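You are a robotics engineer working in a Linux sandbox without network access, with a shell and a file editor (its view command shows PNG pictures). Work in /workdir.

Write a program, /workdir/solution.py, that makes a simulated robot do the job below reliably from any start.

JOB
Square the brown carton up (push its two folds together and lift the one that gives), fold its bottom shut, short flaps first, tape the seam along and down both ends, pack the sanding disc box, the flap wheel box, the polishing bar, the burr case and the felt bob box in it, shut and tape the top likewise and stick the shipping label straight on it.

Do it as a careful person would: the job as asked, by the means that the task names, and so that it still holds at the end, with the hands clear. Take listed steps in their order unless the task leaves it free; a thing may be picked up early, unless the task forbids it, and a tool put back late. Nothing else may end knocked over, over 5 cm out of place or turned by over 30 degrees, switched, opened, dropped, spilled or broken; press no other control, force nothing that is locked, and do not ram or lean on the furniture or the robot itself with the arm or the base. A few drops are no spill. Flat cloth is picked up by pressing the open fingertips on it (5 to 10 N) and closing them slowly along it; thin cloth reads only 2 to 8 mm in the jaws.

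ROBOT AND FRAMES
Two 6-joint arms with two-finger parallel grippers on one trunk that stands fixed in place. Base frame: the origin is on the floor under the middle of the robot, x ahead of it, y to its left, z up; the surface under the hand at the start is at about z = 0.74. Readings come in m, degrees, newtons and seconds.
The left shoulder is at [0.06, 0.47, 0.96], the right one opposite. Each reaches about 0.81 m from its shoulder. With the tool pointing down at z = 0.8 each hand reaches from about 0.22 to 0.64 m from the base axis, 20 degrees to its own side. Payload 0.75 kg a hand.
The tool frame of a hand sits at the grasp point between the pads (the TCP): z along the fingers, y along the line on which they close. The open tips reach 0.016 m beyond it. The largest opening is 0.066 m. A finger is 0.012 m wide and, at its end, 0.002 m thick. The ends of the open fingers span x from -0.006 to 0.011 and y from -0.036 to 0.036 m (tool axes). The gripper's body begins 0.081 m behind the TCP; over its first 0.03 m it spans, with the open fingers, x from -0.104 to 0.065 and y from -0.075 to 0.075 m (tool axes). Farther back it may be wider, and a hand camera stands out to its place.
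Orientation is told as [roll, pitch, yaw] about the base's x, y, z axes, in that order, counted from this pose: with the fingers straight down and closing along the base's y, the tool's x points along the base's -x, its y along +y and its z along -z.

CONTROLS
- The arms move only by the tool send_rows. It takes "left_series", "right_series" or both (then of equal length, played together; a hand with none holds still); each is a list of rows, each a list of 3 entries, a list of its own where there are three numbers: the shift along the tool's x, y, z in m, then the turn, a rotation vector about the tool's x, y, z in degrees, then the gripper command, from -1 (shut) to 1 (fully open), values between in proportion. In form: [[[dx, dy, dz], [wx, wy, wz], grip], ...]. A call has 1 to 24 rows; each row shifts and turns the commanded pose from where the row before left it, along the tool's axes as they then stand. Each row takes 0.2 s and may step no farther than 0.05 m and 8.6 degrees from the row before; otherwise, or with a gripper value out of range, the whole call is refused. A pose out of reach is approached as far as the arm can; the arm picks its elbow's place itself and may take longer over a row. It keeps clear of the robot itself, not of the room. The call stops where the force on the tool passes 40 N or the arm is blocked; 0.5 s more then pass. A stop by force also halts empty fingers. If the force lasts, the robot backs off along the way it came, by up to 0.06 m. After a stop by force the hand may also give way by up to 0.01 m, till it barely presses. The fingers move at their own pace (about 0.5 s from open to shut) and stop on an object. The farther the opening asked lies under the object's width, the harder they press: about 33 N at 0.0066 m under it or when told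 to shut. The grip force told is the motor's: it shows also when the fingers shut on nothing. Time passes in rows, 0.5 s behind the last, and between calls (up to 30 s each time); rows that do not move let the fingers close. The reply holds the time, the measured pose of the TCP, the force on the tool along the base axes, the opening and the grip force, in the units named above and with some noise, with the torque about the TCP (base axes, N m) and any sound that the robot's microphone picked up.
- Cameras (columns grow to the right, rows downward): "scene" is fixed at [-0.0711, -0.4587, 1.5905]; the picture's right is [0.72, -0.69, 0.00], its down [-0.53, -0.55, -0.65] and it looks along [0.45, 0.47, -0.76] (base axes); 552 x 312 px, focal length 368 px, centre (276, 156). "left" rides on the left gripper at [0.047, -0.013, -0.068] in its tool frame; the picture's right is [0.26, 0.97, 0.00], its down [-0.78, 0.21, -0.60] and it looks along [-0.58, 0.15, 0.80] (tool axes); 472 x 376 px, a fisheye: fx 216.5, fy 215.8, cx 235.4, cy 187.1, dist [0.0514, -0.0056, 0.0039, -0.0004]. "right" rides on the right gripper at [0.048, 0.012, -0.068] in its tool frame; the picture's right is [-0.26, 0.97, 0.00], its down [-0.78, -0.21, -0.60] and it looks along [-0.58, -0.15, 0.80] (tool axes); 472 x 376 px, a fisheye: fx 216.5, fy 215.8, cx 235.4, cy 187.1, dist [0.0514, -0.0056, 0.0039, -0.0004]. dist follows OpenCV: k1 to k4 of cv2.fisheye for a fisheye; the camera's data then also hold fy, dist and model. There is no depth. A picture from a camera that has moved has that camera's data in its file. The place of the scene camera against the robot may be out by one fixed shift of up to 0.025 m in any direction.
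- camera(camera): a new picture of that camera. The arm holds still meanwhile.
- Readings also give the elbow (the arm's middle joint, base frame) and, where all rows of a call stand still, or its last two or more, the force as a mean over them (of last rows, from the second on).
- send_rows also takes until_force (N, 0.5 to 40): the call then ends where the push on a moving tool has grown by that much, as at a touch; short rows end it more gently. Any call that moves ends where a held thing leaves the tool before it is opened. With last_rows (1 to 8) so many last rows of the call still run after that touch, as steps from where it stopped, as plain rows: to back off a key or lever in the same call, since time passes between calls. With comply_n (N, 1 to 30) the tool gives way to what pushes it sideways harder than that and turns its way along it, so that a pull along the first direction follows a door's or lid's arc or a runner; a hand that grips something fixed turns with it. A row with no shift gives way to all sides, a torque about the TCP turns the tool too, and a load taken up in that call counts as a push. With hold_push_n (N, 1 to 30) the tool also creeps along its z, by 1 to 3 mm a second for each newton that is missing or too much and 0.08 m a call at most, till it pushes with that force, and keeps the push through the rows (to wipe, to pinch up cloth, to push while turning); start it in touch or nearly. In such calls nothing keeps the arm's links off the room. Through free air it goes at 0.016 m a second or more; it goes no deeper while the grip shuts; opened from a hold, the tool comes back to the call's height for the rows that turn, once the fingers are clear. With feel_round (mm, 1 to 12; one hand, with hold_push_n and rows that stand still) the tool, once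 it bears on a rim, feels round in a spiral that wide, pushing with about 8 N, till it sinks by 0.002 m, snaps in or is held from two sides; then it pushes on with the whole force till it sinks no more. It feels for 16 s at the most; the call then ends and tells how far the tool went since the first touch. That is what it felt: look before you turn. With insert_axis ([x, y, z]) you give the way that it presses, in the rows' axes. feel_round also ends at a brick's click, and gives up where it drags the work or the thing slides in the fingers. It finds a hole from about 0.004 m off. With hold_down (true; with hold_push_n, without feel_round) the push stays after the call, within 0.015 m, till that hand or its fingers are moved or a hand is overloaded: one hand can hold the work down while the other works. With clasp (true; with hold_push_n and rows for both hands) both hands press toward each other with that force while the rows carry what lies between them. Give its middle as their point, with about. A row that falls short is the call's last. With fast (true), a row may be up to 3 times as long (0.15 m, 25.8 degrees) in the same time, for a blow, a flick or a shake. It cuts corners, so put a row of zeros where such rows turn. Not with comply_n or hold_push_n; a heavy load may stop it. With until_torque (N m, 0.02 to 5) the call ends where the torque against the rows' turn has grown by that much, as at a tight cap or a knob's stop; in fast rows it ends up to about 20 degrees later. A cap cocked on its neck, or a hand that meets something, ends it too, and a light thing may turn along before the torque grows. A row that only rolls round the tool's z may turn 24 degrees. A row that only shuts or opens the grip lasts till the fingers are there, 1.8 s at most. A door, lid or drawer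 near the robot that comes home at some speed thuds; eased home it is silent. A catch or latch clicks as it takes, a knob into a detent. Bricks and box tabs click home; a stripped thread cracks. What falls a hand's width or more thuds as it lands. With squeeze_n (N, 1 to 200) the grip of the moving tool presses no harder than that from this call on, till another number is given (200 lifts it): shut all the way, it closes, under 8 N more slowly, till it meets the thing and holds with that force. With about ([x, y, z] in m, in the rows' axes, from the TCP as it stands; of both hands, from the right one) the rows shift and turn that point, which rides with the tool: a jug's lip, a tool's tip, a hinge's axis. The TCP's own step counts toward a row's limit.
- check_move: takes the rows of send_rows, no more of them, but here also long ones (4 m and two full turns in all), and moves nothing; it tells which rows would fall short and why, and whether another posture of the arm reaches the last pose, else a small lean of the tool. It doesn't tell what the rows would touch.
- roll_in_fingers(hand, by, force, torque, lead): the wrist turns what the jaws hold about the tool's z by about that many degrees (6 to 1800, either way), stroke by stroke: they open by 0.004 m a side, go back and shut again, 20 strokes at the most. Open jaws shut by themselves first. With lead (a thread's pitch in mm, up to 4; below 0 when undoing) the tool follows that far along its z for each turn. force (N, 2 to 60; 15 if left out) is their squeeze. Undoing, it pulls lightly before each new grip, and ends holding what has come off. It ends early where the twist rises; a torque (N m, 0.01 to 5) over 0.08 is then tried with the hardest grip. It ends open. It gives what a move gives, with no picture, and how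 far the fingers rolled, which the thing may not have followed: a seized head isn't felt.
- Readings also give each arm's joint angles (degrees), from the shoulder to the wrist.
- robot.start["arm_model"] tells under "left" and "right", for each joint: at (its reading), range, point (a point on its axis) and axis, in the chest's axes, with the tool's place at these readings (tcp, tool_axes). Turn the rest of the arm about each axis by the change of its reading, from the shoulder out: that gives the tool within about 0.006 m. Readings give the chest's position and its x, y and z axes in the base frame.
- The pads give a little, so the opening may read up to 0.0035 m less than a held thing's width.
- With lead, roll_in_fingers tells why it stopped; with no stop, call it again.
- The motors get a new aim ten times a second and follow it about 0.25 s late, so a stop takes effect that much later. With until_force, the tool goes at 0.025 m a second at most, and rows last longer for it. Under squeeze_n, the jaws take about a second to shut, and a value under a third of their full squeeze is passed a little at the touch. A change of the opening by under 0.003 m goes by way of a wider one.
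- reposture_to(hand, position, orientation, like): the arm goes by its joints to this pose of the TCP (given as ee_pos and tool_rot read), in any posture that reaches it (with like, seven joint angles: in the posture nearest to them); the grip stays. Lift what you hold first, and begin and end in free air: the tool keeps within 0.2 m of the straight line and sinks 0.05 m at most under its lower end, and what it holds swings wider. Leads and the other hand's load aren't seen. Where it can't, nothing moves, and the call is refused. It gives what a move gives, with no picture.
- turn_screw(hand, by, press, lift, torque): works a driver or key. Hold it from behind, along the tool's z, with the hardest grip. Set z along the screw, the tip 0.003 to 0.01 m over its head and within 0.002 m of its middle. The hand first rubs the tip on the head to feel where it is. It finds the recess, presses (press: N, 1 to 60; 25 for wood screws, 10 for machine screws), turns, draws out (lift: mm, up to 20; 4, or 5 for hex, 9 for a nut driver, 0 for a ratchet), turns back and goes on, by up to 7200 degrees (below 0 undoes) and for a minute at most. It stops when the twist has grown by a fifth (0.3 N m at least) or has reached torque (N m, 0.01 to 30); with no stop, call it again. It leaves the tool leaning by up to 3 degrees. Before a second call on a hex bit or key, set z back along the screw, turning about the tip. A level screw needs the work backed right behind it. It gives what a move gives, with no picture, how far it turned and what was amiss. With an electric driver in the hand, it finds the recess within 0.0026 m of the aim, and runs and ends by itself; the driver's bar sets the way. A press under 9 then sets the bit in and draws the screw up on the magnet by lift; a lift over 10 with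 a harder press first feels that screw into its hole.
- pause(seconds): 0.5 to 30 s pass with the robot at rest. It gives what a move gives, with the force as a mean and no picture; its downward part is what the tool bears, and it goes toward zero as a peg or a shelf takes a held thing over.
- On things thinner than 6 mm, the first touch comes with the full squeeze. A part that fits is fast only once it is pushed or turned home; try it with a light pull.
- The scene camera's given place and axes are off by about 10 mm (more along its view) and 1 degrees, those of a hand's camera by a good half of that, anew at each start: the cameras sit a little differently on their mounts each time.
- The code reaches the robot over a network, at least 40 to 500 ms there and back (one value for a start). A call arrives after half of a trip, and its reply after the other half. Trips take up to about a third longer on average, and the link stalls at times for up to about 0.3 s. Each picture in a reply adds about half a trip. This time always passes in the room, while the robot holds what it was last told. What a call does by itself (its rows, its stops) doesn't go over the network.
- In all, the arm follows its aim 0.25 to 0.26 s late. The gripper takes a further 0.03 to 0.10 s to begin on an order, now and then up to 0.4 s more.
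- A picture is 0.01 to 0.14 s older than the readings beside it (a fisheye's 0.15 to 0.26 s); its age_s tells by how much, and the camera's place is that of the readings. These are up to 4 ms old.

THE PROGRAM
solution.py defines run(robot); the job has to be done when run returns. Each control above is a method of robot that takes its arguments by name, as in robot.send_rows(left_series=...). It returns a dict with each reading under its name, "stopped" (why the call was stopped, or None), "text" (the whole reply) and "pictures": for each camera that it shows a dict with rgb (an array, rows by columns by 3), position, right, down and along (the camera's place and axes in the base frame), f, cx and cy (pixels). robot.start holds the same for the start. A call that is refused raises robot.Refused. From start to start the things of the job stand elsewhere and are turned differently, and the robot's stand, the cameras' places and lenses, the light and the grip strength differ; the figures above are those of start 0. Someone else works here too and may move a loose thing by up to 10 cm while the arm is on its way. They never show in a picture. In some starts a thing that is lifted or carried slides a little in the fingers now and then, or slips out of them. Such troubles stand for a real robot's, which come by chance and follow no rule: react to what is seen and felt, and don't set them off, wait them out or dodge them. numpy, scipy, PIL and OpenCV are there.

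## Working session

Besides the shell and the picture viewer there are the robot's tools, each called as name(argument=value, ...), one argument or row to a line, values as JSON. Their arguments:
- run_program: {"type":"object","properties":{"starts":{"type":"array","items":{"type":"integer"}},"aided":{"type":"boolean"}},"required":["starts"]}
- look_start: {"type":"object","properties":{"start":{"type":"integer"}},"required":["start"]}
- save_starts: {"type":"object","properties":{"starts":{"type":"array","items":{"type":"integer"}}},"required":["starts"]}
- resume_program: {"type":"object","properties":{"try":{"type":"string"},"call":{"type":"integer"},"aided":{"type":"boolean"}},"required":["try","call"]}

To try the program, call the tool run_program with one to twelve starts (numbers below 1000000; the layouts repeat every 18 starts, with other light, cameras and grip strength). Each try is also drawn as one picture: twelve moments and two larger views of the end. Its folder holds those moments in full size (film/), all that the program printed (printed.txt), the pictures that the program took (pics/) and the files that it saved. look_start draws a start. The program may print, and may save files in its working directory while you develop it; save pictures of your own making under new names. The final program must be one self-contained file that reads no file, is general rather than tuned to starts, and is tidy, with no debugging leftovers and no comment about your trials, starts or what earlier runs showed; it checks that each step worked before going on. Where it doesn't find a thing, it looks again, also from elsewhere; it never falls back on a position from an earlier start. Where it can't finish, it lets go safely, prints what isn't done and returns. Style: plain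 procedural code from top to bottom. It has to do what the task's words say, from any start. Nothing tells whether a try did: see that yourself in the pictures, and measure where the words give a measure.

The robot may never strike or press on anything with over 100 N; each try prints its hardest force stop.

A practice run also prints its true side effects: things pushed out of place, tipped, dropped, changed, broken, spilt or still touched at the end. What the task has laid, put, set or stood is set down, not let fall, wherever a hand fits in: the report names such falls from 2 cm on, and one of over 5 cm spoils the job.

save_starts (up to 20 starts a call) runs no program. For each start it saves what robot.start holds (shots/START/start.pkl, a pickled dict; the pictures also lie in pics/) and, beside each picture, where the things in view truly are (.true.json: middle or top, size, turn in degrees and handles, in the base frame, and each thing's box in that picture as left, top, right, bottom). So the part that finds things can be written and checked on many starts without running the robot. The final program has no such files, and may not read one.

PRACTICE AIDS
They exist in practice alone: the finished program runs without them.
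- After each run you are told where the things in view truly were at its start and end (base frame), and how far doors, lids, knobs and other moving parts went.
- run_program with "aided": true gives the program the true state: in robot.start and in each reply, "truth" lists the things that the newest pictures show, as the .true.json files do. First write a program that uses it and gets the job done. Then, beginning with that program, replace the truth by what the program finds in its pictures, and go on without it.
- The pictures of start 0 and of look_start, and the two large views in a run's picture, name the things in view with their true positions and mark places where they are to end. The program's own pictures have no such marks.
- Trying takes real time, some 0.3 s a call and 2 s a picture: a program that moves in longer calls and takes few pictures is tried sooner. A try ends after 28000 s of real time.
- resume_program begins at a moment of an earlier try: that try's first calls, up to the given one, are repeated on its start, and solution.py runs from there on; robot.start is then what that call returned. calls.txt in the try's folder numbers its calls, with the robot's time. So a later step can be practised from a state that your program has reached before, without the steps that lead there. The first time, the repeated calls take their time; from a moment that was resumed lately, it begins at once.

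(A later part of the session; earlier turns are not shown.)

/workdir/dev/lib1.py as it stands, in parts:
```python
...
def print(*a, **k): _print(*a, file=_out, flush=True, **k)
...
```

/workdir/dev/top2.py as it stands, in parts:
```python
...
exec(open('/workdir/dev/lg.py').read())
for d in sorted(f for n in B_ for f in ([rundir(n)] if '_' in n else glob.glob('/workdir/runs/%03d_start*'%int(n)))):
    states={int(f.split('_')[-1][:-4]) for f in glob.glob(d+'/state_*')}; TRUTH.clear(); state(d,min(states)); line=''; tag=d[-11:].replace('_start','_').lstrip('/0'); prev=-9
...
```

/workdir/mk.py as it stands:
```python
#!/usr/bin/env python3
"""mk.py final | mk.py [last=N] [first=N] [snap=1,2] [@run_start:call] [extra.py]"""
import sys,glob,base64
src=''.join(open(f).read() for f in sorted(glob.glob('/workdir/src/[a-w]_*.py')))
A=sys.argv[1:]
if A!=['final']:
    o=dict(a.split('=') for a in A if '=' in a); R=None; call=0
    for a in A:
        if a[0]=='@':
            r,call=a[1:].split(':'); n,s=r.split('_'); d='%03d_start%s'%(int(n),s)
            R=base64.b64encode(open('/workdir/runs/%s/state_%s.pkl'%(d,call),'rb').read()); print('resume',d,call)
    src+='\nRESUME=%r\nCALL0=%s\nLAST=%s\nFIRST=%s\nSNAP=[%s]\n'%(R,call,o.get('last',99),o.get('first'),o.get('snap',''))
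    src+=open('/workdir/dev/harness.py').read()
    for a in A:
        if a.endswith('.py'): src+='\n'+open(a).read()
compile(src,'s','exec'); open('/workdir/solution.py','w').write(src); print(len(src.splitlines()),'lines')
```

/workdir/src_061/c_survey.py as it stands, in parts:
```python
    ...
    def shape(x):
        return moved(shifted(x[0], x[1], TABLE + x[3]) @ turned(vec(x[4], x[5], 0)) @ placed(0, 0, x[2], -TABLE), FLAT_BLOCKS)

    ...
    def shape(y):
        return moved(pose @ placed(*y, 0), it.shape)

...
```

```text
truly, parts that move: brown carton left top flap turns from 90 (shut) to 0 (open) degrees: 0 at the start, 0 to 131.1 on the way, 90 at the end; brown carton left wall turns from 90 (shut) to 0 (open) degrees: 2 at the start, 2 to 135 on the way, 89.8 at the end; brown carton front top flap turns from 90 (shut) to 0 (open) degrees: 0 at the start, -81.4 to 90.3 on the way, 90.3 at the end; brown carton back bottom flap turns from 90 (shut) to 0 (open) degrees: 0 at the start, 0 to 90.4 on the way, 90 at the end; brown carton left bottom flap turns from 90 (shut) to 0 (open) degrees: 0 at the start, 0 to 132.9 on the way, 89.7 at the end; brown carton back wall turns from 90 (shut) to 0 (open) degrees: 178 at the start, 45 to 178 on the way, 90.2 at the end; brown carton front bottom flap turns from 90 (shut) to 0 (open) degrees: 0 at the start, 0 to 90.4 on the way, 90 at the end; brown carton back top flap turns from 90 (shut) to 0 (open) degrees: 0 at the start, -76.8 to 90.3 on the way, 90.1 at the end

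start 76: the program ran to its end; ended at 1546 s after 485 calls; force stops 0; side effects: none; picture: runs/062_start76/film.png
truly, at the start (base frame, m): brown carton middle [0.354, 0.065, 0.742], turned -89.0 degrees; sanding disc box middle [0.634, 0.216, 0.759], turned -54.0 degrees; brown carton inside top [0.312, 0.064, 0.818], turned -89.0 degrees; flap wheel box middle [0.425, 0.462, 0.758], turned 178.0 degrees; polishing bar middle [0.556, 0.298, 0.753], turned -2.0 degrees; burr case middle [0.477, -0.419, 0.751], turned -56.0 degrees; felt bob box middle [0.363, -0.397, 0.757], turned -36.0 degrees; shipping label middle [0.595, 0.429, 0.815], turned -96.0 degrees; brown carton back wall middle [0.358, -0.085, 0.751], turned to 178.0 degrees (shut 90.0, open 0.0); brown carton back bottom flap middle [0.271, -0.087, 0.751], turned to 0.0 degrees (shut 90.0, open 0.0); brown carton back top flap middle [0.444, -0.083, 0.751], turned to 0.0 degrees (shut 90.0, open 0.0); brown carton left top flap middle [0.436, 0.102, 0.748], turned to 0.0 degrees (shut 90.0, open 0.0); brown carton left wall middle [0.354, 0.1, 0.748], turned to 2.0 degrees (shut 90.0, open 0.0); brown carton front bottom flap middle [0.268, 0.063, 0.742], turned to 0.0 degrees (shut 90.0, open 0.0); brown carton front top flap middle [0.441, 0.067, 0.742], turned to 0.0 degrees (shut 90.0, open 0.0); brown carton left bottom flap middle [0.271, 0.098, 0.748], turned to 0.0 degrees (shut 90.0, open 0.0)
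truly, at the end (base frame, m): shipping label middle [0.418, -0.021, 0.84], turned -126.0 degrees; label feeder middle [0.633, 0.425, 0.777], turned -96.0 degrees; brown carton back wall middle [0.355, -0.116, 0.79], turned to 90.2 degrees (shut 90.0, open 0.0); brown carton back top flap middle [0.377, -0.085, 0.838], turned to 90.1 degrees (shut 90.0, open 0.0); brown carton right top flap middle [0.46, -0.096, 0.834], turned to 90.0 degrees (shut 90.0, open 0.0); brown carton right wall middle [0.491, -0.118, 0.79], turned to 89.8 degrees (shut 90.0, open 0.0); red tape gun middle [0.567, -0.212, 0.769], turned -2.0 degrees; brown carton back bottom flap middle [0.377, -0.085, 0.742], turned to 90.0 degrees (shut 90.0, open 0.0)
truly, parts that move: brown carton back wall turns from 90 (shut) to 0 (open) degrees: 178 at the start, 45 to 178 on the way, 90.2 at the end; brown carton back bottom flap turns from 90 (shut) to 0 (open) degrees: 0 at the start, 0 to 90.4 on the way, 90 at the end; brown carton back top flap turns from 90 (shut) to 0 (open) degrees: 0 at the start, -76 to 90.3 on the way, 90.1 at the end; brown carton left top flap turns from 90 (shut) to 0 (open) degrees: 0 at the start, 0 to 131.1 on the way, 90 at the end; brown carton left wall turns from 90 (shut) to 0 (open) degrees: 2 at the start, 2 to 135.1 on the way, 89.8 at the end; brown carton front bottom flap turns from 90 (shut) to 0 (open) degrees: 0 at the start, 0 to 90.4 on the way, 90.1 at the end; brown carton front top flap turns from 90 (shut) to 0 (open) degrees: 0 at the start, -83.2 to 90.3 on the way, 90.3 at the end; brown carton left bottom flap turns from 90 (shut) to 0 (open) degrees: 0 at the start, 0 to 133.8 on the way, 89.7 at the end

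start 77: the program ran to its end; ended at 496 s after 156 calls; force stops 0; side effects: none; picture: runs/062_start77/film.png
truly, at the start (base frame, m): brown carton middle [0.314, 0.129, 0.742], turned -80.0 degrees; sanding disc box middle [0.217, 0.325, 0.759], turned -117.0 degrees; brown carton inside top [0.273, 0.121, 0.818], turned -80.0 degrees; flap wheel box middle [0.332, 0.39, 0.758], turned 84.0 degrees; polishing bar middle [0.242, 0.57, 0.753], turned -93.0 degrees; burr case middle [0.422, -0.354, 0.751], turned 5.0 degrees; felt bob box middle [0.224, -0.393, 0.757], turned -86.0 degrees; shipping label middle [0.479, 0.358, 0.815], turned -105.0 degrees; label feeder middle [0.516, 0.348, 0.777], turned -105.0 degrees; brown carton left top flap middle [0.389, 0.178, 0.748], turned to 0.0 degrees (shut 90.0, open 0.0); brown carton front top flap middle [0.399, 0.144, 0.742], turned to 0.0 degrees (shut 90.0, open 0.0); brown carton left wall middle [0.308, 0.163, 0.748], turned to 2.0 degrees (shut 90.0, open 0.0); red tape gun middle [0.42, -0.195, 0.769], turned 2.0 degrees; pen middle [0.79, -0.425, 0.745], turned -75.0 degrees; brown carton left bottom flap middle [0.227, 0.149, 0.748], turned to 0.0 degrees (shut 90.0, open 0.0); depth sleeve middle [0.415, -0.82, 0.797], turned -90.0 degrees
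truly, at the end (base frame, m): brown carton middle [0.289, 0.065, 0.864], turned -90.0 degrees; sanding disc box middle [0.217, 0.325, 0.759], turned -117.0 degrees; brown carton inside top [0.366, 0.065, 0.906], turned -90.0 degrees; flap wheel box middle [0.332, 0.39, 0.758], turned 84.0 degrees; polishing bar middle [0.242, 0.57, 0.753], turned -93.0 degrees; burr case middle [0.422, -0.354, 0.751], turned 5.0 degrees; felt bob box middle [0.224, -0.393, 0.757], turned -86.0 degrees; shipping label middle [0.479, 0.358, 0.815], turned -105.0 degrees; brown carton left bottom flap middle [0.366, 0.176, 0.946], turned to 0.0 degrees (shut 90.0, open 0.0); brown carton left wall middle [0.366, 0.176, 0.864], turned to 89.7 degrees (shut 90.0, open 0.0); label feeder middle [0.516, 0.348, 0.777], turned -105.0 degrees; brown carton left top flap middle [0.366, 0.176, 0.782], turned to 0.0 degrees (shut 90.0, open 0.0); red tape gun middle [0.42, -0.195, 0.769], turned 2.0 degrees; brown carton front bottom flap middle [0.29, 0.065, 0.95], turned to 1.3 degrees (shut 90.0, open 0.0); brown carton back bottom flap middle [0.442, 0.064, 0.95], turned to 0.0 degrees (shut 90.0, open 0.0); brown carton right bottom flap middle [0.366, -0.047, 0.946], turned to 0.1 degrees (shut 90.0, open 0.0)
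truly, parts that move: brown carton left top flap turns from 90 (shut) to 0 (open) degrees: 0 at the start, 0 to 0 on the way, 0 at the end; brown carton front top flap turns from 90 (shut) to 0 (open) degrees: 0 at the start, 0 to 0.1 on the way, 0.1 at the end; brown carton left wall turns from 90 (shut) to 0 (open) degrees: 2 at the start, 2 to 135.1 on the way, 89.7 at the end; brown carton left bottom flap turns from 90 (shut) to 0 (open) degrees: 0 at the start, 0 to 0 on the way, 0 at the end; brown carton right wall turns from 90 (shut) to 0 (open) degrees: 2 at the start, 2 to 92.7 on the way, 89.7 at the end; brown carton front bottom flap turns from 90 (shut) to 0 (open) degrees: 0 at the start, 0 to 1.3 on the way, 1.3 at the end; brown carton back wall turns from 90 (shut) to 0 (open) degrees: 178 at the start, 45 to 178 on the way, 90.2 at the end; brown carton back bottom flap turns from 90 (shut) to 0 (open) degrees: 0 at the start, 0 to 0 on the way, 0 at the end
Stopped, as an arm was stopped on its way. Not done: turning it bottom up, folding the short bottom flaps, folding the long bottom flaps, taping the bottom, turning it top up, spreading the top flaps, packing the five things, folding the short top flaps, folding the long top flaps, taping the top, sticking the label on, putting the tape gun back.

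start 78: the program ran to its end; ended at 1579 s after 487 calls; force stops 0; side effects: none; picture: runs/062_start78/film.png
truly, at the start (base frame, m): brown carton middle [0.356, 0.14, 0.742], turned -101.0 degrees; sanding disc box middle [0.372, 0.536, 0.759], turned 117.0 degrees; brown carton inside top [0.315, 0.148, 0.818], turned -101.0 degrees; flap wheel box middle [0.264, 0.333, 0.758], turned 93.0 degrees; polishing bar middle [0.363, 0.385, 0.753], turned -43.0 degrees; burr case middle [0.304, -0.396, 0.751], turned -89.0 degrees; felt bob box middle [0.442, -0.333, 0.757], turned 76.0 degrees; shipping label middle [0.579, 0.294, 0.815], turned -91.0 degrees; brown carton left bottom flap middle [0.282, 0.19, 0.748], turned to 0.0 degrees (shut 90.0, open 0.0); brown carton left wall middle [0.363, 0.174, 0.748], turned to 2.0 degrees (shut 90.0, open 0.0); brown carton back wall middle [0.328, -0.008, 0.751], turned to 178.0 degrees (shut 90.0, open 0.0); brown carton back bottom flap middle [0.244, 0.009, 0.751], turned to 0.0 degrees (shut 90.0, open 0.0); brown carton front bottom flap middle [0.272, 0.156, 0.742], turned to 0.0 degrees (shut 90.0, open 0.0); brown carton left top flap middle [0.444, 0.159, 0.748], turned to 0.0 degrees (shut 90.0, open 0.0); brown carton back top flap middle [0.413, -0.024, 0.751], turned to 0.0 degrees (shut 90.0, open 0.0); brown carton front top flap middle [0.441, 0.124, 0.742], turned to 0.0 degrees (shut 90.0, open 0.0)
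truly, at the end (base frame, m): brown carton middle [0.443, 0.028, 0.79], turned -33.0 degrees; brown carton inside top [0.402, -0.037, 0.748], turned -33.0 degrees; shipping label middle [0.42, -0.005, 0.84], turned -124.0 degrees; red tape gun middle [0.51, -0.218, 0.769], turned 0.0 degrees; label feeder middle [0.617, 0.294, 0.777], turned -91.0 degrees; brown carton back wall middle [0.359, -0.101, 0.79], turned to 90.0 degrees (shut 90.0, open 0.0); brown carton back top flap middle [0.38, -0.069, 0.838], turned to 90.1 degrees (shut 90.0, open 0.0); brown carton right top flap middle [0.463, -0.077, 0.834], turned to 90.0 degrees (shut 90.0, open 0.0); brown carton right wall middle [0.495, -0.098, 0.79], turned to 90.0 degrees (shut 90.0, open 0.0)
truly, parts that move: brown carton left bottom flap turns from 90 (shut) to 0 (open) degrees: 0 at the start, 0 to 133.7 on the way, 89.7 at the end; brown carton left wall turns from 90 (shut) to 0 (open) degrees: 2 at the start, 2 to 135 on the way, 90 at the end; brown carton back wall turns from 90 (shut) to 0 (open) degrees: 178 at the start, 45 to 178 on the way, 90 at the end; brown carton back bottom flap turns from 90 (shut) to 0 (open) degrees: 0 at the start, 0 to 90.4 on the way, 90 at the end; brown carton front bottom flap turns from 90 (shut) to 0 (open) degrees: 0 at the start, 0 to 90.4 on the way, 90 at the end; brown carton left top flap turns from 90 (shut) to 0 (open) degrees: 0 at the start, 0 to 131.1 on the way, 90 at the end; brown carton back top flap turns from 90 (shut) to 0 (open) degrees: 0 at the start, -78.4 to 90.3 on the way, 90.1 at the end; brown carton front top flap turns from 90 (shut) to 0 (open) degrees: 0 at the start, -78.4 to 90.3 on the way, 90.3 at the end

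start 79: the program ran to its end; ended at 1559 s after 493 calls; force stops 0; side effects: none; picture: runs/062_start79/film.png
truly, at the start (base frame, m): sanding disc box middle [0.383, 0.287, 0.759], turned -108.0 degrees; brown carton inside top [0.269, 0.073, 0.818], turned -88.0 degrees; flap wheel box middle [0.372, 0.423, 0.758], turned -6.0 degrees; polishing bar middle [0.586, 0.165, 0.753], turned -114.0 degrees; burr case middle [0.39, -0.423, 0.751], turned -167.0 degrees; felt bob box middle [0.339, -0.502, 0.757], turned 167.0 degrees; shipping label middle [0.547, 0.316, 0.815], turned -59.0 degrees; brown carton back wall middle [0.316, -0.075, 0.751], turned to 178.0 degrees (shut 90.0, open 0.0); brown carton back bottom flap middle [0.23, -0.078, 0.751], turned to 0.0 degrees (shut 90.0, open 0.0); brown carton left top flap middle [0.392, 0.112, 0.748], turned to 0.0 degrees (shut 90.0, open 0.0); brown carton left wall middle [0.31, 0.11, 0.748], turned to 2.0 degrees (shut 90.0, open 0.0); brown carton back top flap middle [0.403, -0.072, 0.751], turned to 0.0 degrees (shut 90.0, open 0.0); brown carton front top flap middle [0.398, 0.078, 0.742], turned to 0.0 degrees (shut 90.0, open 0.0); brown carton left bottom flap middle [0.228, 0.107, 0.748], turned to 0.0 degrees (shut 90.0, open 0.0); brown carton front bottom flap middle [0.225, 0.071, 0.742], turned to 0.0 degrees (shut 90.0, open 0.0); label feeder middle [0.579, 0.335, 0.777], turned -59.0 degrees
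truly, at the end (base frame, m): brown carton middle [0.442, 0.003, 0.79], turned -35.0 degrees; brown carton inside top [0.398, -0.06, 0.748], turned -35.0 degrees; shipping label middle [0.416, -0.029, 0.84], turned -125.0 degrees; red tape gun middle [0.477, -0.245, 0.769], turned -5.0 degrees; label feeder middle [0.579, 0.335, 0.777], turned -59.0 degrees; brown carton back wall middle [0.354, -0.123, 0.79], turned to 90.0 degrees (shut 90.0, open 0.0); brown carton back top flap middle [0.376, -0.092, 0.838], turned to 90.1 degrees (shut 90.0, open 0.0); brown carton right top flap middle [0.458, -0.102, 0.834], turned to 90.0 degrees (shut 90.0, open 0.0); brown carton right wall middle [0.489, -0.124, 0.79], turned to 90.0 degrees (shut 90.0, open 0.0); brown carton back bottom flap middle [0.376, -0.092, 0.742], turned to 90.0 degrees (shut 90.0, open 0.0)
truly, parts that move: brown carton back wall turns from 90 (shut) to 0 (open) degrees: 178 at the start, 45 to 178 on the way, 90 at the end; brown carton back bottom flap turns from 90 (shut) to 0 (open) degrees: 0 at the start, 0 to 90.4 on the way, 90 at the end; brown carton left top flap turns from 90 (shut) to 0 (open) degrees: 0 at the start, 0 to 131.1 on the way, 90 at the end; brown carton left wall turns from 90 (shut) to 0 (open) degrees: 2 at the start, 2 to 135 on the way, 90 at the end; brown carton back top flap turns from 90 (shut) to 0 (open) degrees: 0 at the start, -78 to 90.3 on the way, 90.1 at the end; brown carton front top flap turns from 90 (shut) to 0 (open) degrees: 0 at the start, -80 to 90.3 on the way, 90.3 at the end; brown carton left bottom flap turns from 90 (shut) to 0 (open) degrees: 0 at the start, 0 to 133.5 on the way, 89.7 at the end; brown carton front bottom flap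 turns from 90 (shut) to 0 (open) degrees: 0 at the start, 0 to 90.4 on the way, 90 at the end

start 80: the program ran to its end; ended at 1588 s after 488 calls; force stops 0; side effects: none; picture: runs/062_start80/film.png
truly, at the start (base frame, m): sanding disc box middle [0.416, 0.315, 0.759], turned 57.0 degrees; brown carton inside top [0.427, 0.065, 0.818], turned -90.0 degrees; flap wheel box middle [0.44, 0.504, 0.758], turned 57.0 degrees; polishing bar middle [0.536, 0.335, 0.753], turned 146.0 degrees; burr case middle [0.432, -0.42, 0.751], turned 3.0 degrees; felt bob box middle [0.591, -0.437, 0.757], turned 32.0 degrees; shipping label middle [0.654, 0.286, 0.815], turned -124.0 degrees; brown carton left bottom flap middle [0.386, 0.1, 0.748], turned to 0.0 degrees (shut 90.0, open 0.0); brown carton back bottom flap middle [0.382, -0.085, 0.751], turned to 0.0 degrees (shut 90.0, open 0.0); brown carton left wall middle [0.469, 0.1, 0.748], turned to 2.0 degrees (shut 90.0, open 0.0); brown carton front bottom flap middle [0.382, 0.065, 0.742], turned to 0.0 degrees (shut 90.0, open 0.0); brown carton back wall middle [0.468, -0.085, 0.751], turned to 178.0 degrees (shut 90.0, open 0.0); brown carton left top flap middle [0.551, 0.1, 0.748], turned to 0.0 degrees (shut 90.0, open 0.0); brown carton front top flap middle [0.555, 0.065, 0.742], turned to 0.0 degrees (shut 90.0, open 0.0); brown carton back top flap middle [0.555, -0.085, 0.751], turned to 0.0 degrees (shut 90.0, open 0.0); label feeder middle [0.686, 0.265, 0.777], turned -124.0 degrees
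truly, at the end (base frame, m): brown carton middle [0.455, -0.009, 0.79], turned -35.0 degrees; shipping label middle [0.434, -0.04, 0.84], turned -126.0 degrees; brown carton back wall middle [0.367, -0.135, 0.79], turned to 90.1 degrees (shut 90.0, open 0.0); brown carton back top flap middle [0.389, -0.104, 0.838], turned to 90.0 degrees (shut 90.0, open 0.0); brown carton right top flap middle [0.471, -0.115, 0.834], turned to 90.0 degrees (shut 90.0, open 0.0); brown carton right wall middle [0.502, -0.137, 0.79], turned to 89.9 degrees (shut 90.0, open 0.0); red tape gun middle [0.606, -0.284, 0.769], turned 5.0 degrees; brown carton back bottom flap middle [0.389, -0.104, 0.742], turned to 90.0 degrees (shut 90.0, open 0.0)
truly, parts that move: brown carton left bottom flap turns from 90 (shut) to 0 (open) degrees: 0 at the start, 0 to 133.8 on the way, 89.7 at the end; brown carton back bottom flap turns from 90 (shut) to 0 (open) degrees: 0 at the start, 0 to 90.3 on the way, 90 at the end; brown carton left wall turns from 90 (shut) to 0 (open) degrees: 2 at the start, 2 to 135 on the way, 89.9 at the end; brown carton front bottom flap turns from 90 (shut) to 0 (open) degrees: 0 at the start, 0 to 90.3 on the way, 90 at the end; brown carton back wall turns from 90 (shut) to 0 (open) degrees: 178 at the start, 45 to 178 on the way, 90.1 at the end; brown carton left top flap turns from 90 (shut) to 0 (open) degrees: 0 at the start, 0 to 131.1 on the way, 90 at the end; brown carton front top flap turns from 90 (shut) to 0 (open) degrees: 0 at the start, -80.4 to 90.3 on the way, 90.3 at the end; brown carton back top flap turns from 90 (shut) to 0 (open) degrees: 0 at the start, -75.8 to 90.3 on the way, 90 at the end

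start 81: the program ran to its end; ended at 1906 s after 511 calls; force stops 0; side effects: none; picture: runs/062_start81/film.png
truly, at the start (base frame, m): brown carton middle [0.44, 0.162, 0.742], turned -117.0 degrees; sanding disc box middle [0.352, 0.426, 0.759], turned -76.0 degrees; brown carton inside top [0.402, 0.181, 0.818], turned -117.0 degrees; flap wheel box middle [0.295, 0.522, 0.758], turned -171.0 degrees; polishing bar middle [0.405, 0.56, 0.753], turned 131.0 degrees; burr case middle [0.323, -0.317, 0.751], turned -84.0 degrees; felt bob box middle [0.427, -0.337, 0.757], turned -28.0 degrees; shipping label middle [0.52, 0.492, 0.815], turned -77.0 degrees; brown carton back bottom flap middle [0.295, 0.067, 0.751], turned to 0.0 degrees (shut 90.0, open 0.0); brown carton back wall middle [0.372, 0.028, 0.751], turned to 178.0 degrees (shut 90.0, open 0.0); brown carton back top flap middle [0.449, -0.011, 0.751], turned to 0.0 degrees (shut 90.0, open 0.0); brown carton front bottom flap middle [0.363, 0.201, 0.742], turned to 0.0 degrees (shut 90.0, open 0.0); label feeder middle [0.557, 0.5, 0.777], turned -77.0 degrees; brown carton left bottom flap middle [0.382, 0.231, 0.748], turned to 0.0 degrees (shut 90.0, open 0.0); brown carton left wall middle [0.456, 0.193, 0.748], turned to 2.0 degrees (shut 90.0, open 0.0); red tape gun middle [0.456, -0.153, 0.769], turned 8.0 degrees
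truly, at the end (base frame, m): brown carton middle [0.396, 0.085, 0.79], turned -27.0 degrees; brown carton inside top [0.361, 0.016, 0.748], turned -27.0 degrees; shipping label middle [0.377, 0.05, 0.84], turned -118.0 degrees; label feeder middle [0.557, 0.5, 0.777], turned -77.0 degrees; depth sleeve middle [0.465, -0.77, 0.797], turned -90.0 degrees; red tape gun middle [0.46, -0.154, 0.769], turned 7.0 degrees; brown carton left top flap middle [0.295, 0.05, 0.834], turned to 90.0 degrees (shut 90.0, open 0.0); wooden block middle [0.38, -0.805, 0.749], turned -95.0 degrees; brown carton front top flap middle [0.378, 0.051, 0.838], turned to 90.3 degrees (shut 90.0, open 0.0); brown carton left wall middle [0.261, 0.068, 0.79], turned to 90.0 degrees (shut 90.0, open 0.0); brown carton back wall middle [0.325, -0.052, 0.79], turned to 90.0 degrees (shut 90.0, open 0.0)
truly, parts that move: brown carton back bottom flap turns from 90 (shut) to 0 (open) degrees: 0 at the start, 0 to 90.4 on the way, 90 at the end; brown carton back wall turns from 90 (shut) to 0 (open) degrees: 178 at the start, 45 to 178 on the way, 90 at the end; brown carton back top flap turns from 90 (shut) to 0 (open) degrees: 0 at the start, -75.2 to 90.3 on the way, 90.1 at the end; brown carton front bottom flap turns from 90 (shut) to 0 (open) degrees: 0 at the start, 0 to 90.4 on the way, 90 at the end; brown carton left bottom flap turns from 90 (shut) to 0 (open) degrees: 0 at the start, 0 to 133.4 on the way, 89.7 at the end; brown carton left wall turns from 90 (shut) to 0 (open) degrees: 2 at the start, 2 to 135 on the way, 90 at the end; brown carton left top flap turns from 90 (shut) to 0 (open) degrees: 0 at the start, 0 to 131.1 on the way, 90 at the end; brown carton front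 top flap turns from 90 (shut) to 0 (open) degrees: 0 at the start, -79.2 to 90.3 on the way, 90.3 at the end

start 82: the program ran to its end; ended at 1647 s after 483 calls; force stops 0; side effects: none; picture: runs/062_start82/film.png
truly, at the start (base frame, m): brown carton middle [0.345, 0.1, 0.742], turned -90.0 degrees; sanding disc box middle [0.363, 0.309, 0.759], turned 42.0 degrees; brown carton inside top [0.303, 0.1, 0.818], turned -90.0 degrees; flap wheel box middle [0.246, 0.445, 0.758], turned -136.0 degrees; polishing bar middle [0.561, 0.139, 0.753], turned -170.0 degrees; burr case middle [0.283, -0.48, 0.751], turned 35.0 degrees; felt bob box middle [0.391, -0.41, 0.757], turned -14.0 degrees; shipping label middle [0.473, 0.345, 0.815], turned -90.0 degrees; brown carton back wall middle [0.345, -0.05, 0.751], turned to 178.0 degrees (shut 90.0, open 0.0); brown carton back top flap middle [0.431, -0.05, 0.751], turned to 0.0 degrees (shut 90.0, open 0.0); brown carton back bottom flap middle [0.259, -0.05, 0.751], turned to 0.0 degrees (shut 90.0, open 0.0); label feeder middle [0.511, 0.345, 0.777], turned -90.0 degrees; brown carton left top flap middle [0.427, 0.135, 0.748], turned to 0.0 degrees (shut 90.0, open 0.0); brown carton left wall middle [0.345, 0.135, 0.748], turned to 2.0 degrees (shut 90.0, open 0.0); red tape gun middle [0.363, -0.265, 0.769], turned 0.0 degrees; brown carton front top flap middle [0.431, 0.1, 0.742], turned to 0.0 degrees (shut 90.0, open 0.0)
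truly, at the end (base frame, m): brown carton middle [0.462, 0.003, 0.79], turned -35.0 degrees; shipping label middle [0.438, -0.03, 0.84], turned -125.0 degrees; red tape gun middle [0.36, -0.266, 0.769], turned -1.0 degrees; label feeder middle [0.511, 0.345, 0.777], turned -90.0 degrees; brown carton back wall middle [0.374, -0.123, 0.79], turned to 90.1 degrees (shut 90.0, open 0.0); brown carton back top flap middle [0.396, -0.092, 0.838], turned to 90.1 degrees (shut 90.0, open 0.0); brown carton right top flap middle [0.478, -0.102, 0.834], turned to 90.0 degrees (shut 90.0, open 0.0); brown carton right wall middle [0.51, -0.124, 0.79], turned to 89.9 degrees (shut 90.0, open 0.0); brown carton back bottom flap middle [0.396, -0.092, 0.742], turned to 90.0 degrees (shut 90.0, open 0.0)
truly, parts that move: brown carton back wall turns from 90 (shut) to 0 (open) degrees: 178 at the start, 45 to 178 on the way, 90.1 at the end; brown carton back top flap turns from 90 (shut) to 0 (open) degrees: 0 at the start, -78.2 to 90.3 on the way, 90.1 at the end; brown carton back bottom flap turns from 90 (shut) to 0 (open) degrees: 0 at the start, 0 to 90.4 on the way, 90 at the end; brown carton left top flap turns from 90 (shut) to 0 (open) degrees: 0 at the start, 0 to 131.1 on the way, 90 at the end; brown carton left wall turns from 90 (shut) to 0 (open) degrees: 2 at the start, 2 to 135.1 on the way, 89.9 at the end; brown carton front top flap turns from 90 (shut) to 0 (open) degrees: 0 at the start, -81.8 to 90.3 on the way, 90.3 at the end; brown carton left bottom flap turns from 90 (shut) to 0 (open) degrees: 0 at the start, 0 to 133.2 on the way, 89.7 at the end; brown carton front bottom flap turns from 90 (shut) to 0 (open) degrees: 0 at the start, 0 to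 90.4 on the way, 90 at the end

start 83: the program ran to its end; ended at 1563 s after 464 calls; force stops 0; side effects: none; picture: runs/062_start83/film.png
truly, at the start (base frame, m): brown carton middle [0.395, 0.1, 0.742], turned -90.0 degrees; sanding disc box middle [0.395, 0.35, 0.759], turned 22.0 degrees; brown carton inside top [0.353, 0.1, 0.818], turned -90.0 degrees; flap wheel box middle [0.293, 0.277, 0.758], turned 104.0 degrees; polishing bar middle [0.311, 0.498, 0.753], turned 170.0 degrees; burr case middle [0.326, -0.464, 0.751], turned -60.0 degrees; felt bob box middle [0.416, -0.443, 0.757], turned -136.0 degrees; shipping label middle [0.523, 0.345, 0.815], turned -90.0 degrees; brown carton back bottom flap middle [0.309, -0.05, 0.751], turned to 0.0 degrees (shut 90.0, open 0.0); brown carton back wall middle [0.395, -0.05, 0.751], turned to 178.0 degrees (shut 90.0, open 0.0); brown carton back top flap middle [0.481, -0.05, 0.751], turned to 0.0 degrees (shut 90.0, open 0.0); brown carton front bottom flap middle [0.309, 0.1, 0.742], turned to 0.0 degrees (shut 90.0, open 0.0); label feeder middle [0.561, 0.345, 0.777], turned -90.0 degrees; brown carton left bottom flap middle [0.313, 0.135, 0.748], turned to 0.0 degrees (shut 90.0, open 0.0); brown carton left wall middle [0.395, 0.135, 0.748], turned to 2.0 degrees (shut 90.0, open 0.0); red tape gun middle [0.413, -0.265, 0.769], turned 0.0 degrees
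truly, at the end (base frame, m): brown carton middle [0.457, -0.001, 0.79], turned -37.0 degrees; shipping label middle [0.432, -0.032, 0.84], turned -128.0 degrees; red tape gun middle [0.414, -0.268, 0.769], turned -3.0 degrees; label feeder middle [0.561, 0.345, 0.777], turned -90.0 degrees; brown carton back wall middle [0.366, -0.125, 0.79], turned to 90.7 degrees (shut 90.0, open 0.0); brown carton back top flap middle [0.389, -0.094, 0.838], turned to 90.1 degrees (shut 90.0, open 0.0); brown carton right top flap middle [0.47, -0.107, 0.834], turned to 90.0 degrees (shut 90.0, open 0.0); brown carton right wall middle [0.501, -0.13, 0.79], turned to 89.3 degrees (shut 90.0, open 0.0); brown carton back bottom flap middle [0.389, -0.094, 0.742], turned to 90.0 degrees (shut 90.0, open 0.0)
truly, parts that move: brown carton back bottom flap turns from 90 (shut) to 0 (open) degrees: 0 at the start, 0 to 90.3 on the way, 90 at the end; brown carton back wall turns from 90 (shut) to 0 (open) degrees: 178 at the start, 45 to 178 on the way, 90.7 at the end; brown carton back top flap turns from 90 (shut) to 0 (open) degrees: 0 at the start, -77.4 to 90.3 on the way, 90.1 at the end; brown carton front bottom flap turns from 90 (shut) to 0 (open) degrees: 0 at the start, 0 to 90.3 on the way, 90 at the end; brown carton left bottom flap turns from 90 (shut) to 0 (open) degrees: 0 at the start, 0 to 133.6 on the way, 89.7 at the end; brown carton left wall turns from 90 (shut) to 0 (open) degrees: 2 at the start, 2 to 135 on the way, 89.3 at the end; brown carton left top flap turns from 90 (shut) to 0 (open) degrees: 0 at the start, 0 to 131.1 on the way, 90 at the end; brown carton front top flap turns from 90 (shut) to 0 (open) degrees: 0 at the start, -79 to 90.3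 on the way, 90.3 at the end
```

```bash
cd /workdir
cp solution.py solution_062.py; ls runs/062_start77; tail -22 runs/062_start77/calls.txt | cut -c1-420
```

```text
calls.txt
film
film.png
pics
printed.txt
solution.py
135 405.3 s pause
136 409.8 s send_rows
137 414.5 s send_rows
138 416.0 s reposture_to
139 419.4 s send_rows
140 419.9 s camera
141 420.5 s camera
142 453.4 s send_rows
143 454.9 s reposture_to
144 456.3 s send_rows
145 457.8 s reposture_to
146 460.7 s send_rows
147 462.5 s send_rows
148 468.4 s send_rows
149 473.4 s send_rows
150 480.8 s send_rows
151 482.5 s send_rows
152 484.0 s reposture_to
153 486.7 s send_rows
154 488.9 s send_rows
155 490.4 s reposture_to
156 495.7 s send_rows
```

View /workdir/runs/062_start77/film.png

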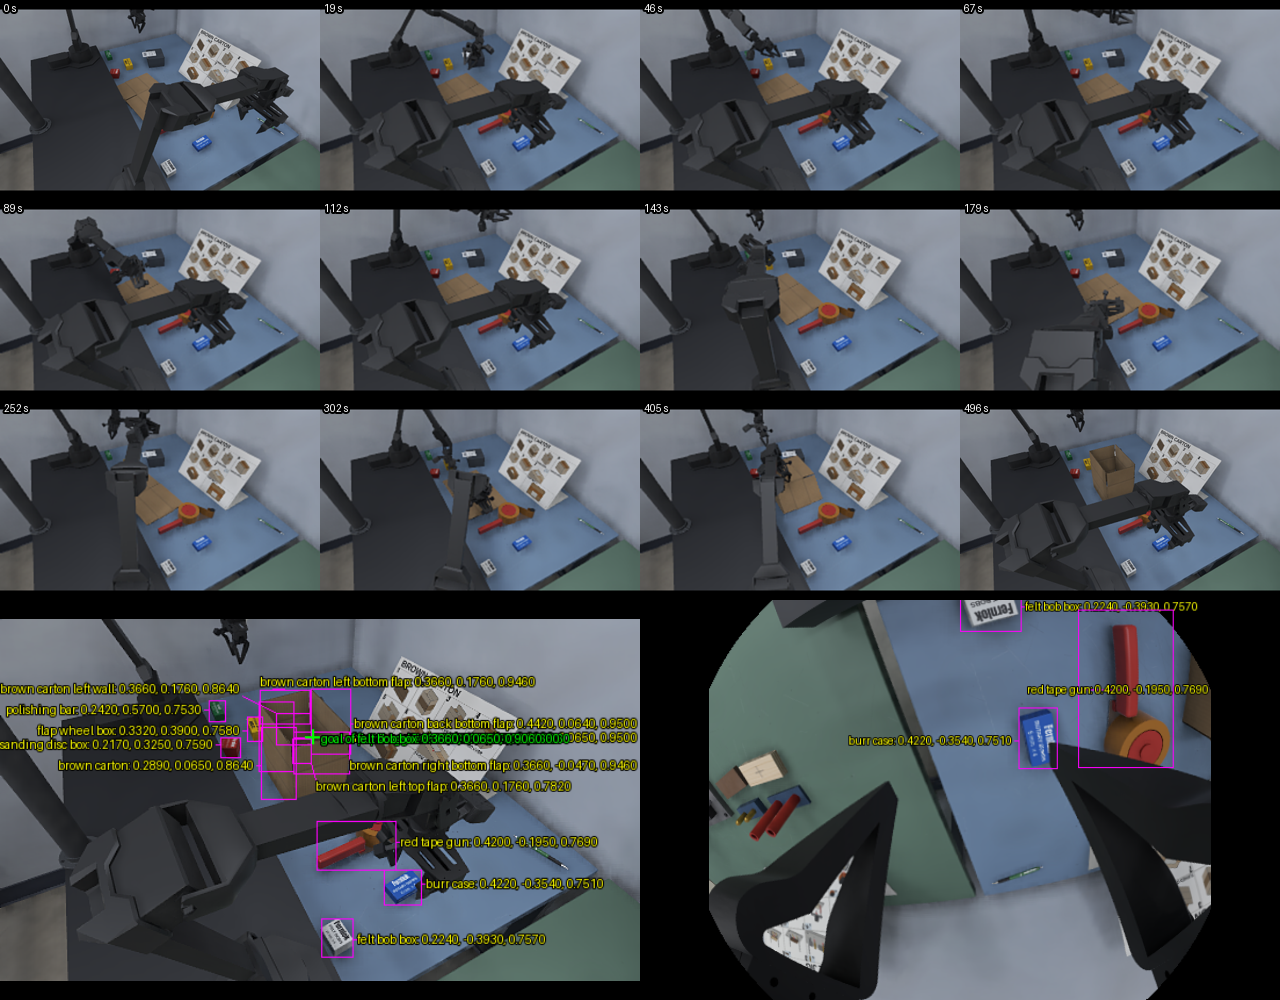

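```bash
cd /workdir && cat > solution.py <<'E'
def run(robot):
    print(robot.start['stopped']); print(robot.start['text'][:1500])
E
```

```text
(no output)
```

resume_program(
  try="062_start77",
  call=153,
)

```text
start 77: the program ran to its end; ended at 487 s after 0 calls; force stops 0; side effects: none; picture: runs/063_start77/film.png
truly, at the start (base frame, m): brown carton middle [0.314, 0.129, 0.742], turned -80.0 degrees; sanding disc box middle [0.217, 0.325, 0.759], turned -117.0 degrees; brown carton inside top [0.273, 0.121, 0.818], turned -80.0 degrees; flap wheel box middle [0.332, 0.39, 0.758], turned 84.0 degrees; polishing bar middle [0.242, 0.57, 0.753], turned -93.0 degrees; burr case middle [0.422, -0.354, 0.751], turned 5.0 degrees; felt bob box middle [0.224, -0.393, 0.757], turned -86.0 degrees; shipping label middle [0.479, 0.358, 0.815], turned -105.0 degrees; label feeder middle [0.516, 0.348, 0.777], turned -105.0 degrees; brown carton left top flap middle [0.389, 0.178, 0.748], turned to 0.0 degrees (shut 90.0, open 0.0); brown carton front top flap middle [0.399, 0.144, 0.742], turned to 0.0 degrees (shut 90.0, open 0.0); brown carton left wall middle [0.308, 0.163, 0.748], turned to 2.0 degrees (shut 90.0, open 0.0); red tape gun middle [0.42, -0.195, 0.769], turned 2.0 degrees; pen middle [0.79, -0.425, 0.745], turned -75.0 degrees; brown carton left bottom flap middle [0.227, 0.149, 0.748], turned to 0.0 degrees (shut 90.0, open 0.0); depth sleeve middle [0.415, -0.82, 0.797], turned -90.0 degrees
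truly, at the end (base frame, m): brown carton middle [0.289, 0.065, 0.864], turned -90.0 degrees; sanding disc box middle [0.217, 0.325, 0.759], turned -117.0 degrees; flap wheel box middle [0.332, 0.39, 0.758], turned 84.0 degrees; polishing bar middle [0.242, 0.57, 0.753], turned -93.0 degrees; burr case middle [0.422, -0.354, 0.751], turned 5.0 degrees; felt bob box middle [0.224, -0.393, 0.757], turned -86.0 degrees; shipping label middle [0.479, 0.358, 0.815], turned -105.0 degrees; brown carton right bottom flap middle [0.366, -0.047, 0.946], turned to 0.1 degrees (shut 90.0, open 0.0)
truly, parts that move: brown carton left top flap turns from 90 (shut) to 0 (open) degrees: 0 at the start, 0 to 0 on the way, 0 at the end; brown carton front top flap turns from 90 (shut) to 0 (open) degrees: 0 at the start, 0 to 0.1 on the way, 0.1 at the end; brown carton left wall turns from 90 (shut) to 0 (open) degrees: 2 at the start, 2 to 135.1 on the way, 89.7 at the end; brown carton left bottom flap turns from 90 (shut) to 0 (open) degrees: 0 at the start, 0 to 0 on the way, 0 at the end; brown carton right wall turns from 90 (shut) to 0 (open) degrees: 2 at the start, 2 to 135.1 on the way, 89.7 at the end; brown carton front bottom flap turns from 90 (shut) to 0 (open) degrees: 0 at the start, 0 to 1.3 on the way, 1.3 at the end; brown carton back wall turns from 90 (shut) to 0 (open) degrees: 178 at the start, 45 to 178 on the way, 90.3 at the end; brown carton back top flap turns from 90 (shut) to 0 (open) degrees: 0 at the start, 0 to 0 on the way, 0 at the end
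None
t: 486.7
left_ee_pos: [0.141, 0.4212, 1.6274]
left_tool_rot: [174.1, -25.0, 161.5]
left_ft_force: [0.4, -0.3, -2.4]
left_ft_torque: [-0.01, -0.05, -0.05]
left_grip_width: 0.0656
left_grasp_force: 0.1
left_joint angles: [18.3, -46.3, 0.0, 84.1, -25.3, -14.0, 24.7]
left_elbow: [-0.107, 0.525, 1.2101]
left hand out of reach, approached as far as the arm can: row 7 (row 7: the arm can't take that pose from this posture; short by 0.024 m and 2.0 degrees)
right_ee_pos: [0.3757, -0.2782, 1.2605]
right_tool_rot: [42.3, -61.8, -15.3]
right_ft_force: [3.3, 2.2, 3.2]
right_ft_torque: [0.07, -0.14, -0.05]
right_grip_width: 0.0656
right_grasp_force: 0.0
right_joint angles: [32.0, -31.5, 0.0, 105.4, -2.3, 36.7, 22.1]
right_elbow: [-0.0299, -0.526, 1.2469]
left joints allow a turn about the tool's z of: [270.0, -200.0]
right joints allow a turn about the tool's z of: [150.0, -190.0]
chest position: [0.0, -0.0001, 0.9599]
chest axes: [[1.0, 0.0, 0.0], [0.0, 1.0, 0.0], [0.0, 0.0, 1.0]]
```

```bash
cd /workdir && ./mk.py final; cat dev/unwrap.py; cat dev/rv.py | head -40; ls runs/062_start73/pics | tail -14; ls runs/062_start73/film; cat runs/062_start73/pics/$(ls runs/062_start73/pics | grep json | tail -1) | head -c 600
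```

```text
2028 lines
def unwrap(views,sc=1.0):
    """the carton's ends and top, unrolled, each spot from the view that faces it best"""
    T=level_frame(S.box); s=np.arange(-.21,.21,.001/sc); y=np.arange(.08,-.08,-.001/sc); E=HALF_LENGTH+BOARD
    Y,Sx=np.meshgrid(y,s,indexing='ij'); P=np.stack([np.clip(Sx,-E,E)+Y*sin(S.box[3]),Y,LID-np.maximum(0,abs(Sx)-E)],-1)
    Nn=np.where((abs(Sx)>E)[...,None],np.sign(Sx)[...,None]*EX,UP); best=np.zeros(Y.shape)+.1; im=np.zeros(Y.shape+(3,))
    for v in views:
        px=project(v,apply(T,P)); f=(unit(apply(inverse(T),v.pose[:3,3])-P)*Nn).sum(-1)*(sample(v.kind,px)!=HIDDEN); m=f>best
        im[m]=np.stack([sample(v.rgb[...,c],px,1) for c in range(3)],-1)[m]; best=np.maximum(best,f)
    im[abs(Sx)>E]*=1.5
    return np.ascontiguousarray(im.clip(0,255).astype(np.uint8)[...,::-1])
def tapes(run,starts,cols=3,sc=1.0):
    ims=[]
    for s in starts:
        for l in open(rundir('%d_%d'%(run,s))+'/out.txt'):
            if 'TAPED' in l:
                c=int(l.split()[0]); n=load('%d_%d'%(run,s),c)
                if S.box[LONG].min()<70: continue
                im=unwrap([view_at(k) for k in sorted(PIC) if n-2<=k<=c and 'scene' not in PIC[k]],sc); cv2.putText(im,'%d:%d %s'%(s,c,l.split()[-1]),(3,14),0,.5,(0,255,255),1); ims.append(np.pad(im,((2,2),(2,2),(0,0))))
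    sheet(ims,cols)
# replay helpers: load('48_13', call) -> state + log;  view_at(call) -> view as take_view gives it; draw(view, blocks)
import sys; _A=sys.argv[1:]; sys.argv=['x']; __name__='m'
exec(open('/workdir/dev/lg.py').read())
def load(r,call):
    global D,LG,PIC
    D=rundir(r); n=state(D,call); LG={st['call']:(name,st,rep) for name,st,rep in pickle.load(open(D+'/log.pkl','rb'))}
    files=[f for f in sorted(glob.glob(D+'/pics/*.png'),key=lambda f:int(f.split('/')[-1].split('_')[0])) if '/000_' not in f]
    cams=[c for c in LG if LG[c][0]=='camera']; PIC=dict(zip(cams[::-1],files[::-1])); at(call); return n
def at(call):
    for c in LG:
        if c<=call:
            _,st,r=LG[c]; N[0]=c; TRUTH.update({t['name']:dict(t,call=c) for t in r.get('truth',[])})
            if 'left_joint angles' in r: S.last=r
            S.q,S.aim=st['q'],st['aim']
def view_at(call):
    at(call); hand,p=next(iter(LG[call][2]['pictures'].items())); assert hand in PIC[call],(hand,PIC[call])
    S.robot=SimpleNamespace(camera=lambda camera:{'pictures':{hand:dict(p,rgb=cv2.imread(PIC[call])[...,::-1])}}); return take_view(hand)
def cams(who,first=0): return [c for c in PIC if c>=first and who in LG[c][1]['who'] and 'scene' not in PIC[c]]
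PAL=np.array([[0,0,0],[100,120,150],[128,128,128],[255,255,255],[180,140,90],[255,128,0],[255,255,0],[255,0,0],[0,200,0],[0,0,255],[60,0,60]],np.uint8)
def draw(view,blocks=(),sc=2,kind=False,pts=(),box=None):
    im=cv2.resize(PAL[view.kind] if kind else view.rgb.clip(0,255).astype(np.uint8),None,fx=sc,fy=sc,interpolation=cv2.INTER_NEAREST if kind else cv2.INTER_CUBIC)
    P=([*silhouette(blocks,view,.003)[2]] if len(blocks) else [])+([*project(view,np.array(pts))] if len(pts) else [])
    for p in P: cv2.circle(im,tuple(((p+.5)*sc).astype(int).tolist()),1,(0,255,0),-1)
    if box:
        c=np.clip((np.mean(P,0)*sc).astype(int),box,np.array(im.shape[1::-1])-box); im=im[c[1]-box:c[1]+box,c[0]-box:c[0]+box]
    return im[::-1,::-1,::-1]
def sheet(ims,cols):
    ims=list(ims)+[ims[0]*0]*(-len(ims)%cols); cv2.imwrite('/workdir/view/a.png',np.vstack([np.hstack(ims[i:i+cols]) for i in range(0,len(ims),cols)]))
for a in _A: exec(open(a).read() if a.endswith('.py') else a)
604_right.json
604_right.png
606_left.json
606_left.png
607_right.json
607_right.png
609_right.json
609_right.png
613_left.json
613_left.png
622_right.json
622_right.png
634_right.json
634_right.png
00_0s.png
01_52s.png
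02_94s.png
03_160s.png
04_253s.png
05_462s.png
06_654s.png
07_1017s.png
08_1208s.png
09_1518s.png
10_1813s.png
11_2192s.png
{"position": [0.3255, -0.1102, 1.0283], "right": [-0.5249, 0.8327, 0.1762], "down": [0.5461, 0.1707, 0.8202], "along": [0.6529, 0.5268, -0.5443], "f": 216.5, "cx": 235.4, "cy": 187.1, "fy": 215.8, "dist": [0.0514, -0.0056, 0.0039, -0.0004], "model": "fisheye", "age_s": 0.226}
```

```bash
cd /workdir && cat > dev/ends.py <<'E'
"""ends.py RUN [starts]: for each start, the last scene moment (cropped) and the last two hand views of the carton"""
import sys,glob,cv2,numpy as np
run=int(sys.argv[1]); ds=sorted(glob.glob('/workdir/runs/%03d_start*'%run),key=lambda d:int(d.split('start')[-1]))
if sys.argv[2:]: ds=[d for d in ds if d.split('start')[-1] in sys.argv[2:]]
ims=[]
for d in ds:
    a=cv2.imread(sorted(glob.glob(d+'/film/*.png'))[-1]); fs=sorted(glob.glob(d+'/pics/*.png'),key=lambda f:int(f.split('/')[-1].split('_')[0]))
    b=cv2.imread(fs[-1])[::-1,::-1]; h=230
    b=b[110:376,60:412]
    a=a[:, int(a.shape[1]*.25):int(a.shape[1]*.8)][:int(a.shape[0]*.75)]
    row=np.hstack([cv2.resize(x,(int(h*1.32),h),interpolation=cv2.INTER_AREA) for x in (a,b)]); row=np.ascontiguousarray(row)
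    cv2.putText(row,d.split('start')[-1],(4,18),0,.6,(0,255,255),2); ims.append(row)
ims+=[ims[0]*0]*(-len(ims)%3)
cv2.imwrite('/workdir/view/a.png',np.vstack([np.hstack(ims[i:i+3]) for i in range(0,len(ims),3)]))
E
python dev/ends.py 62; python - <<'E'
import glob
for d in sorted(glob.glob('/workdir/runs/062_*')):
    L=[l.split() for l in open(d+'/calls.txt') if l[0].isdigit()]
    t=[float(l[1]) for l in L]
    print(d[-2:],len(L),[(int(L[i+1][0]),round(t[i+1]-t[i])) for i in range(len(t)-1) if t[i+1]-t[i]>27], 'pauses',[l[0] for l in L if l[3]=='pause'])
E
```

```text
72 486 [(115, 32), (154, 33), (223, 32), (247, 29), (411, 34)] pauses ['110', '135', '147', '242', '372', '399']
73 573 [(89, 35), (114, 33), (154, 34), (221, 32), (243, 33), (254, 34), (288, 34), (298, 35), (331, 34), (341, 35), (374, 34), (387, 34), (417, 34), (427, 33)] pauses ['109', '135', '147', '238', '463', '491']
74 523 [(91, 36), (117, 33), (176, 32), (271, 33), (294, 34), (422, 27), (450, 30)] pauses ['112', '139', '148', '157', '169', '217', '289', '414', '440']
75 551 [(78, 34), (108, 32), (147, 31), (218, 31), (282, 31), (373, 32), (409, 33)] pauses ['101', '128', '140', '236', '364', '399']
76 485 [(106, 33), (149, 34), (242, 31), (324, 32), (404, 34)] pauses ['101', '128', '142', '237', '367', '397', '443']
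77 156 [(91, 36), (142, 33)] pauses ['111', '135']
78 487 [(114, 32), (152, 33), (218, 28), (385, 32), (413, 33)] pauses ['109', '133', '145', '237', '378', '403']
79 493 [(84, 33), (113, 32), (155, 33), (220, 32), (243, 30), (423, 34)] pauses ['106', '134', '148', '238', '276', '280', '383', '413']
80 488 [(102, 33), (208, 32), (231, 32), (317, 34), (331, 32), (408, 33)] pauses ['97', '122', '134', '226', '371', '401']
81 511 [(86, 36), (94, 34), (117, 33), (238, 30), (262, 30), (304, 28), (400, 29), (425, 33), (440, 35)] pauses ['112', '141', '157', '257', '392', '418']
82 483 [(103, 32), (146, 32), (211, 32), (361, 32), (393, 33)] pauses ['96', '125', '139', '229', '353', '383']
83 464 [(108, 32), (146, 33), (233, 28), (355, 32), (384, 31)] pauses ['101', '127', '139', '228', '346', '377']
```

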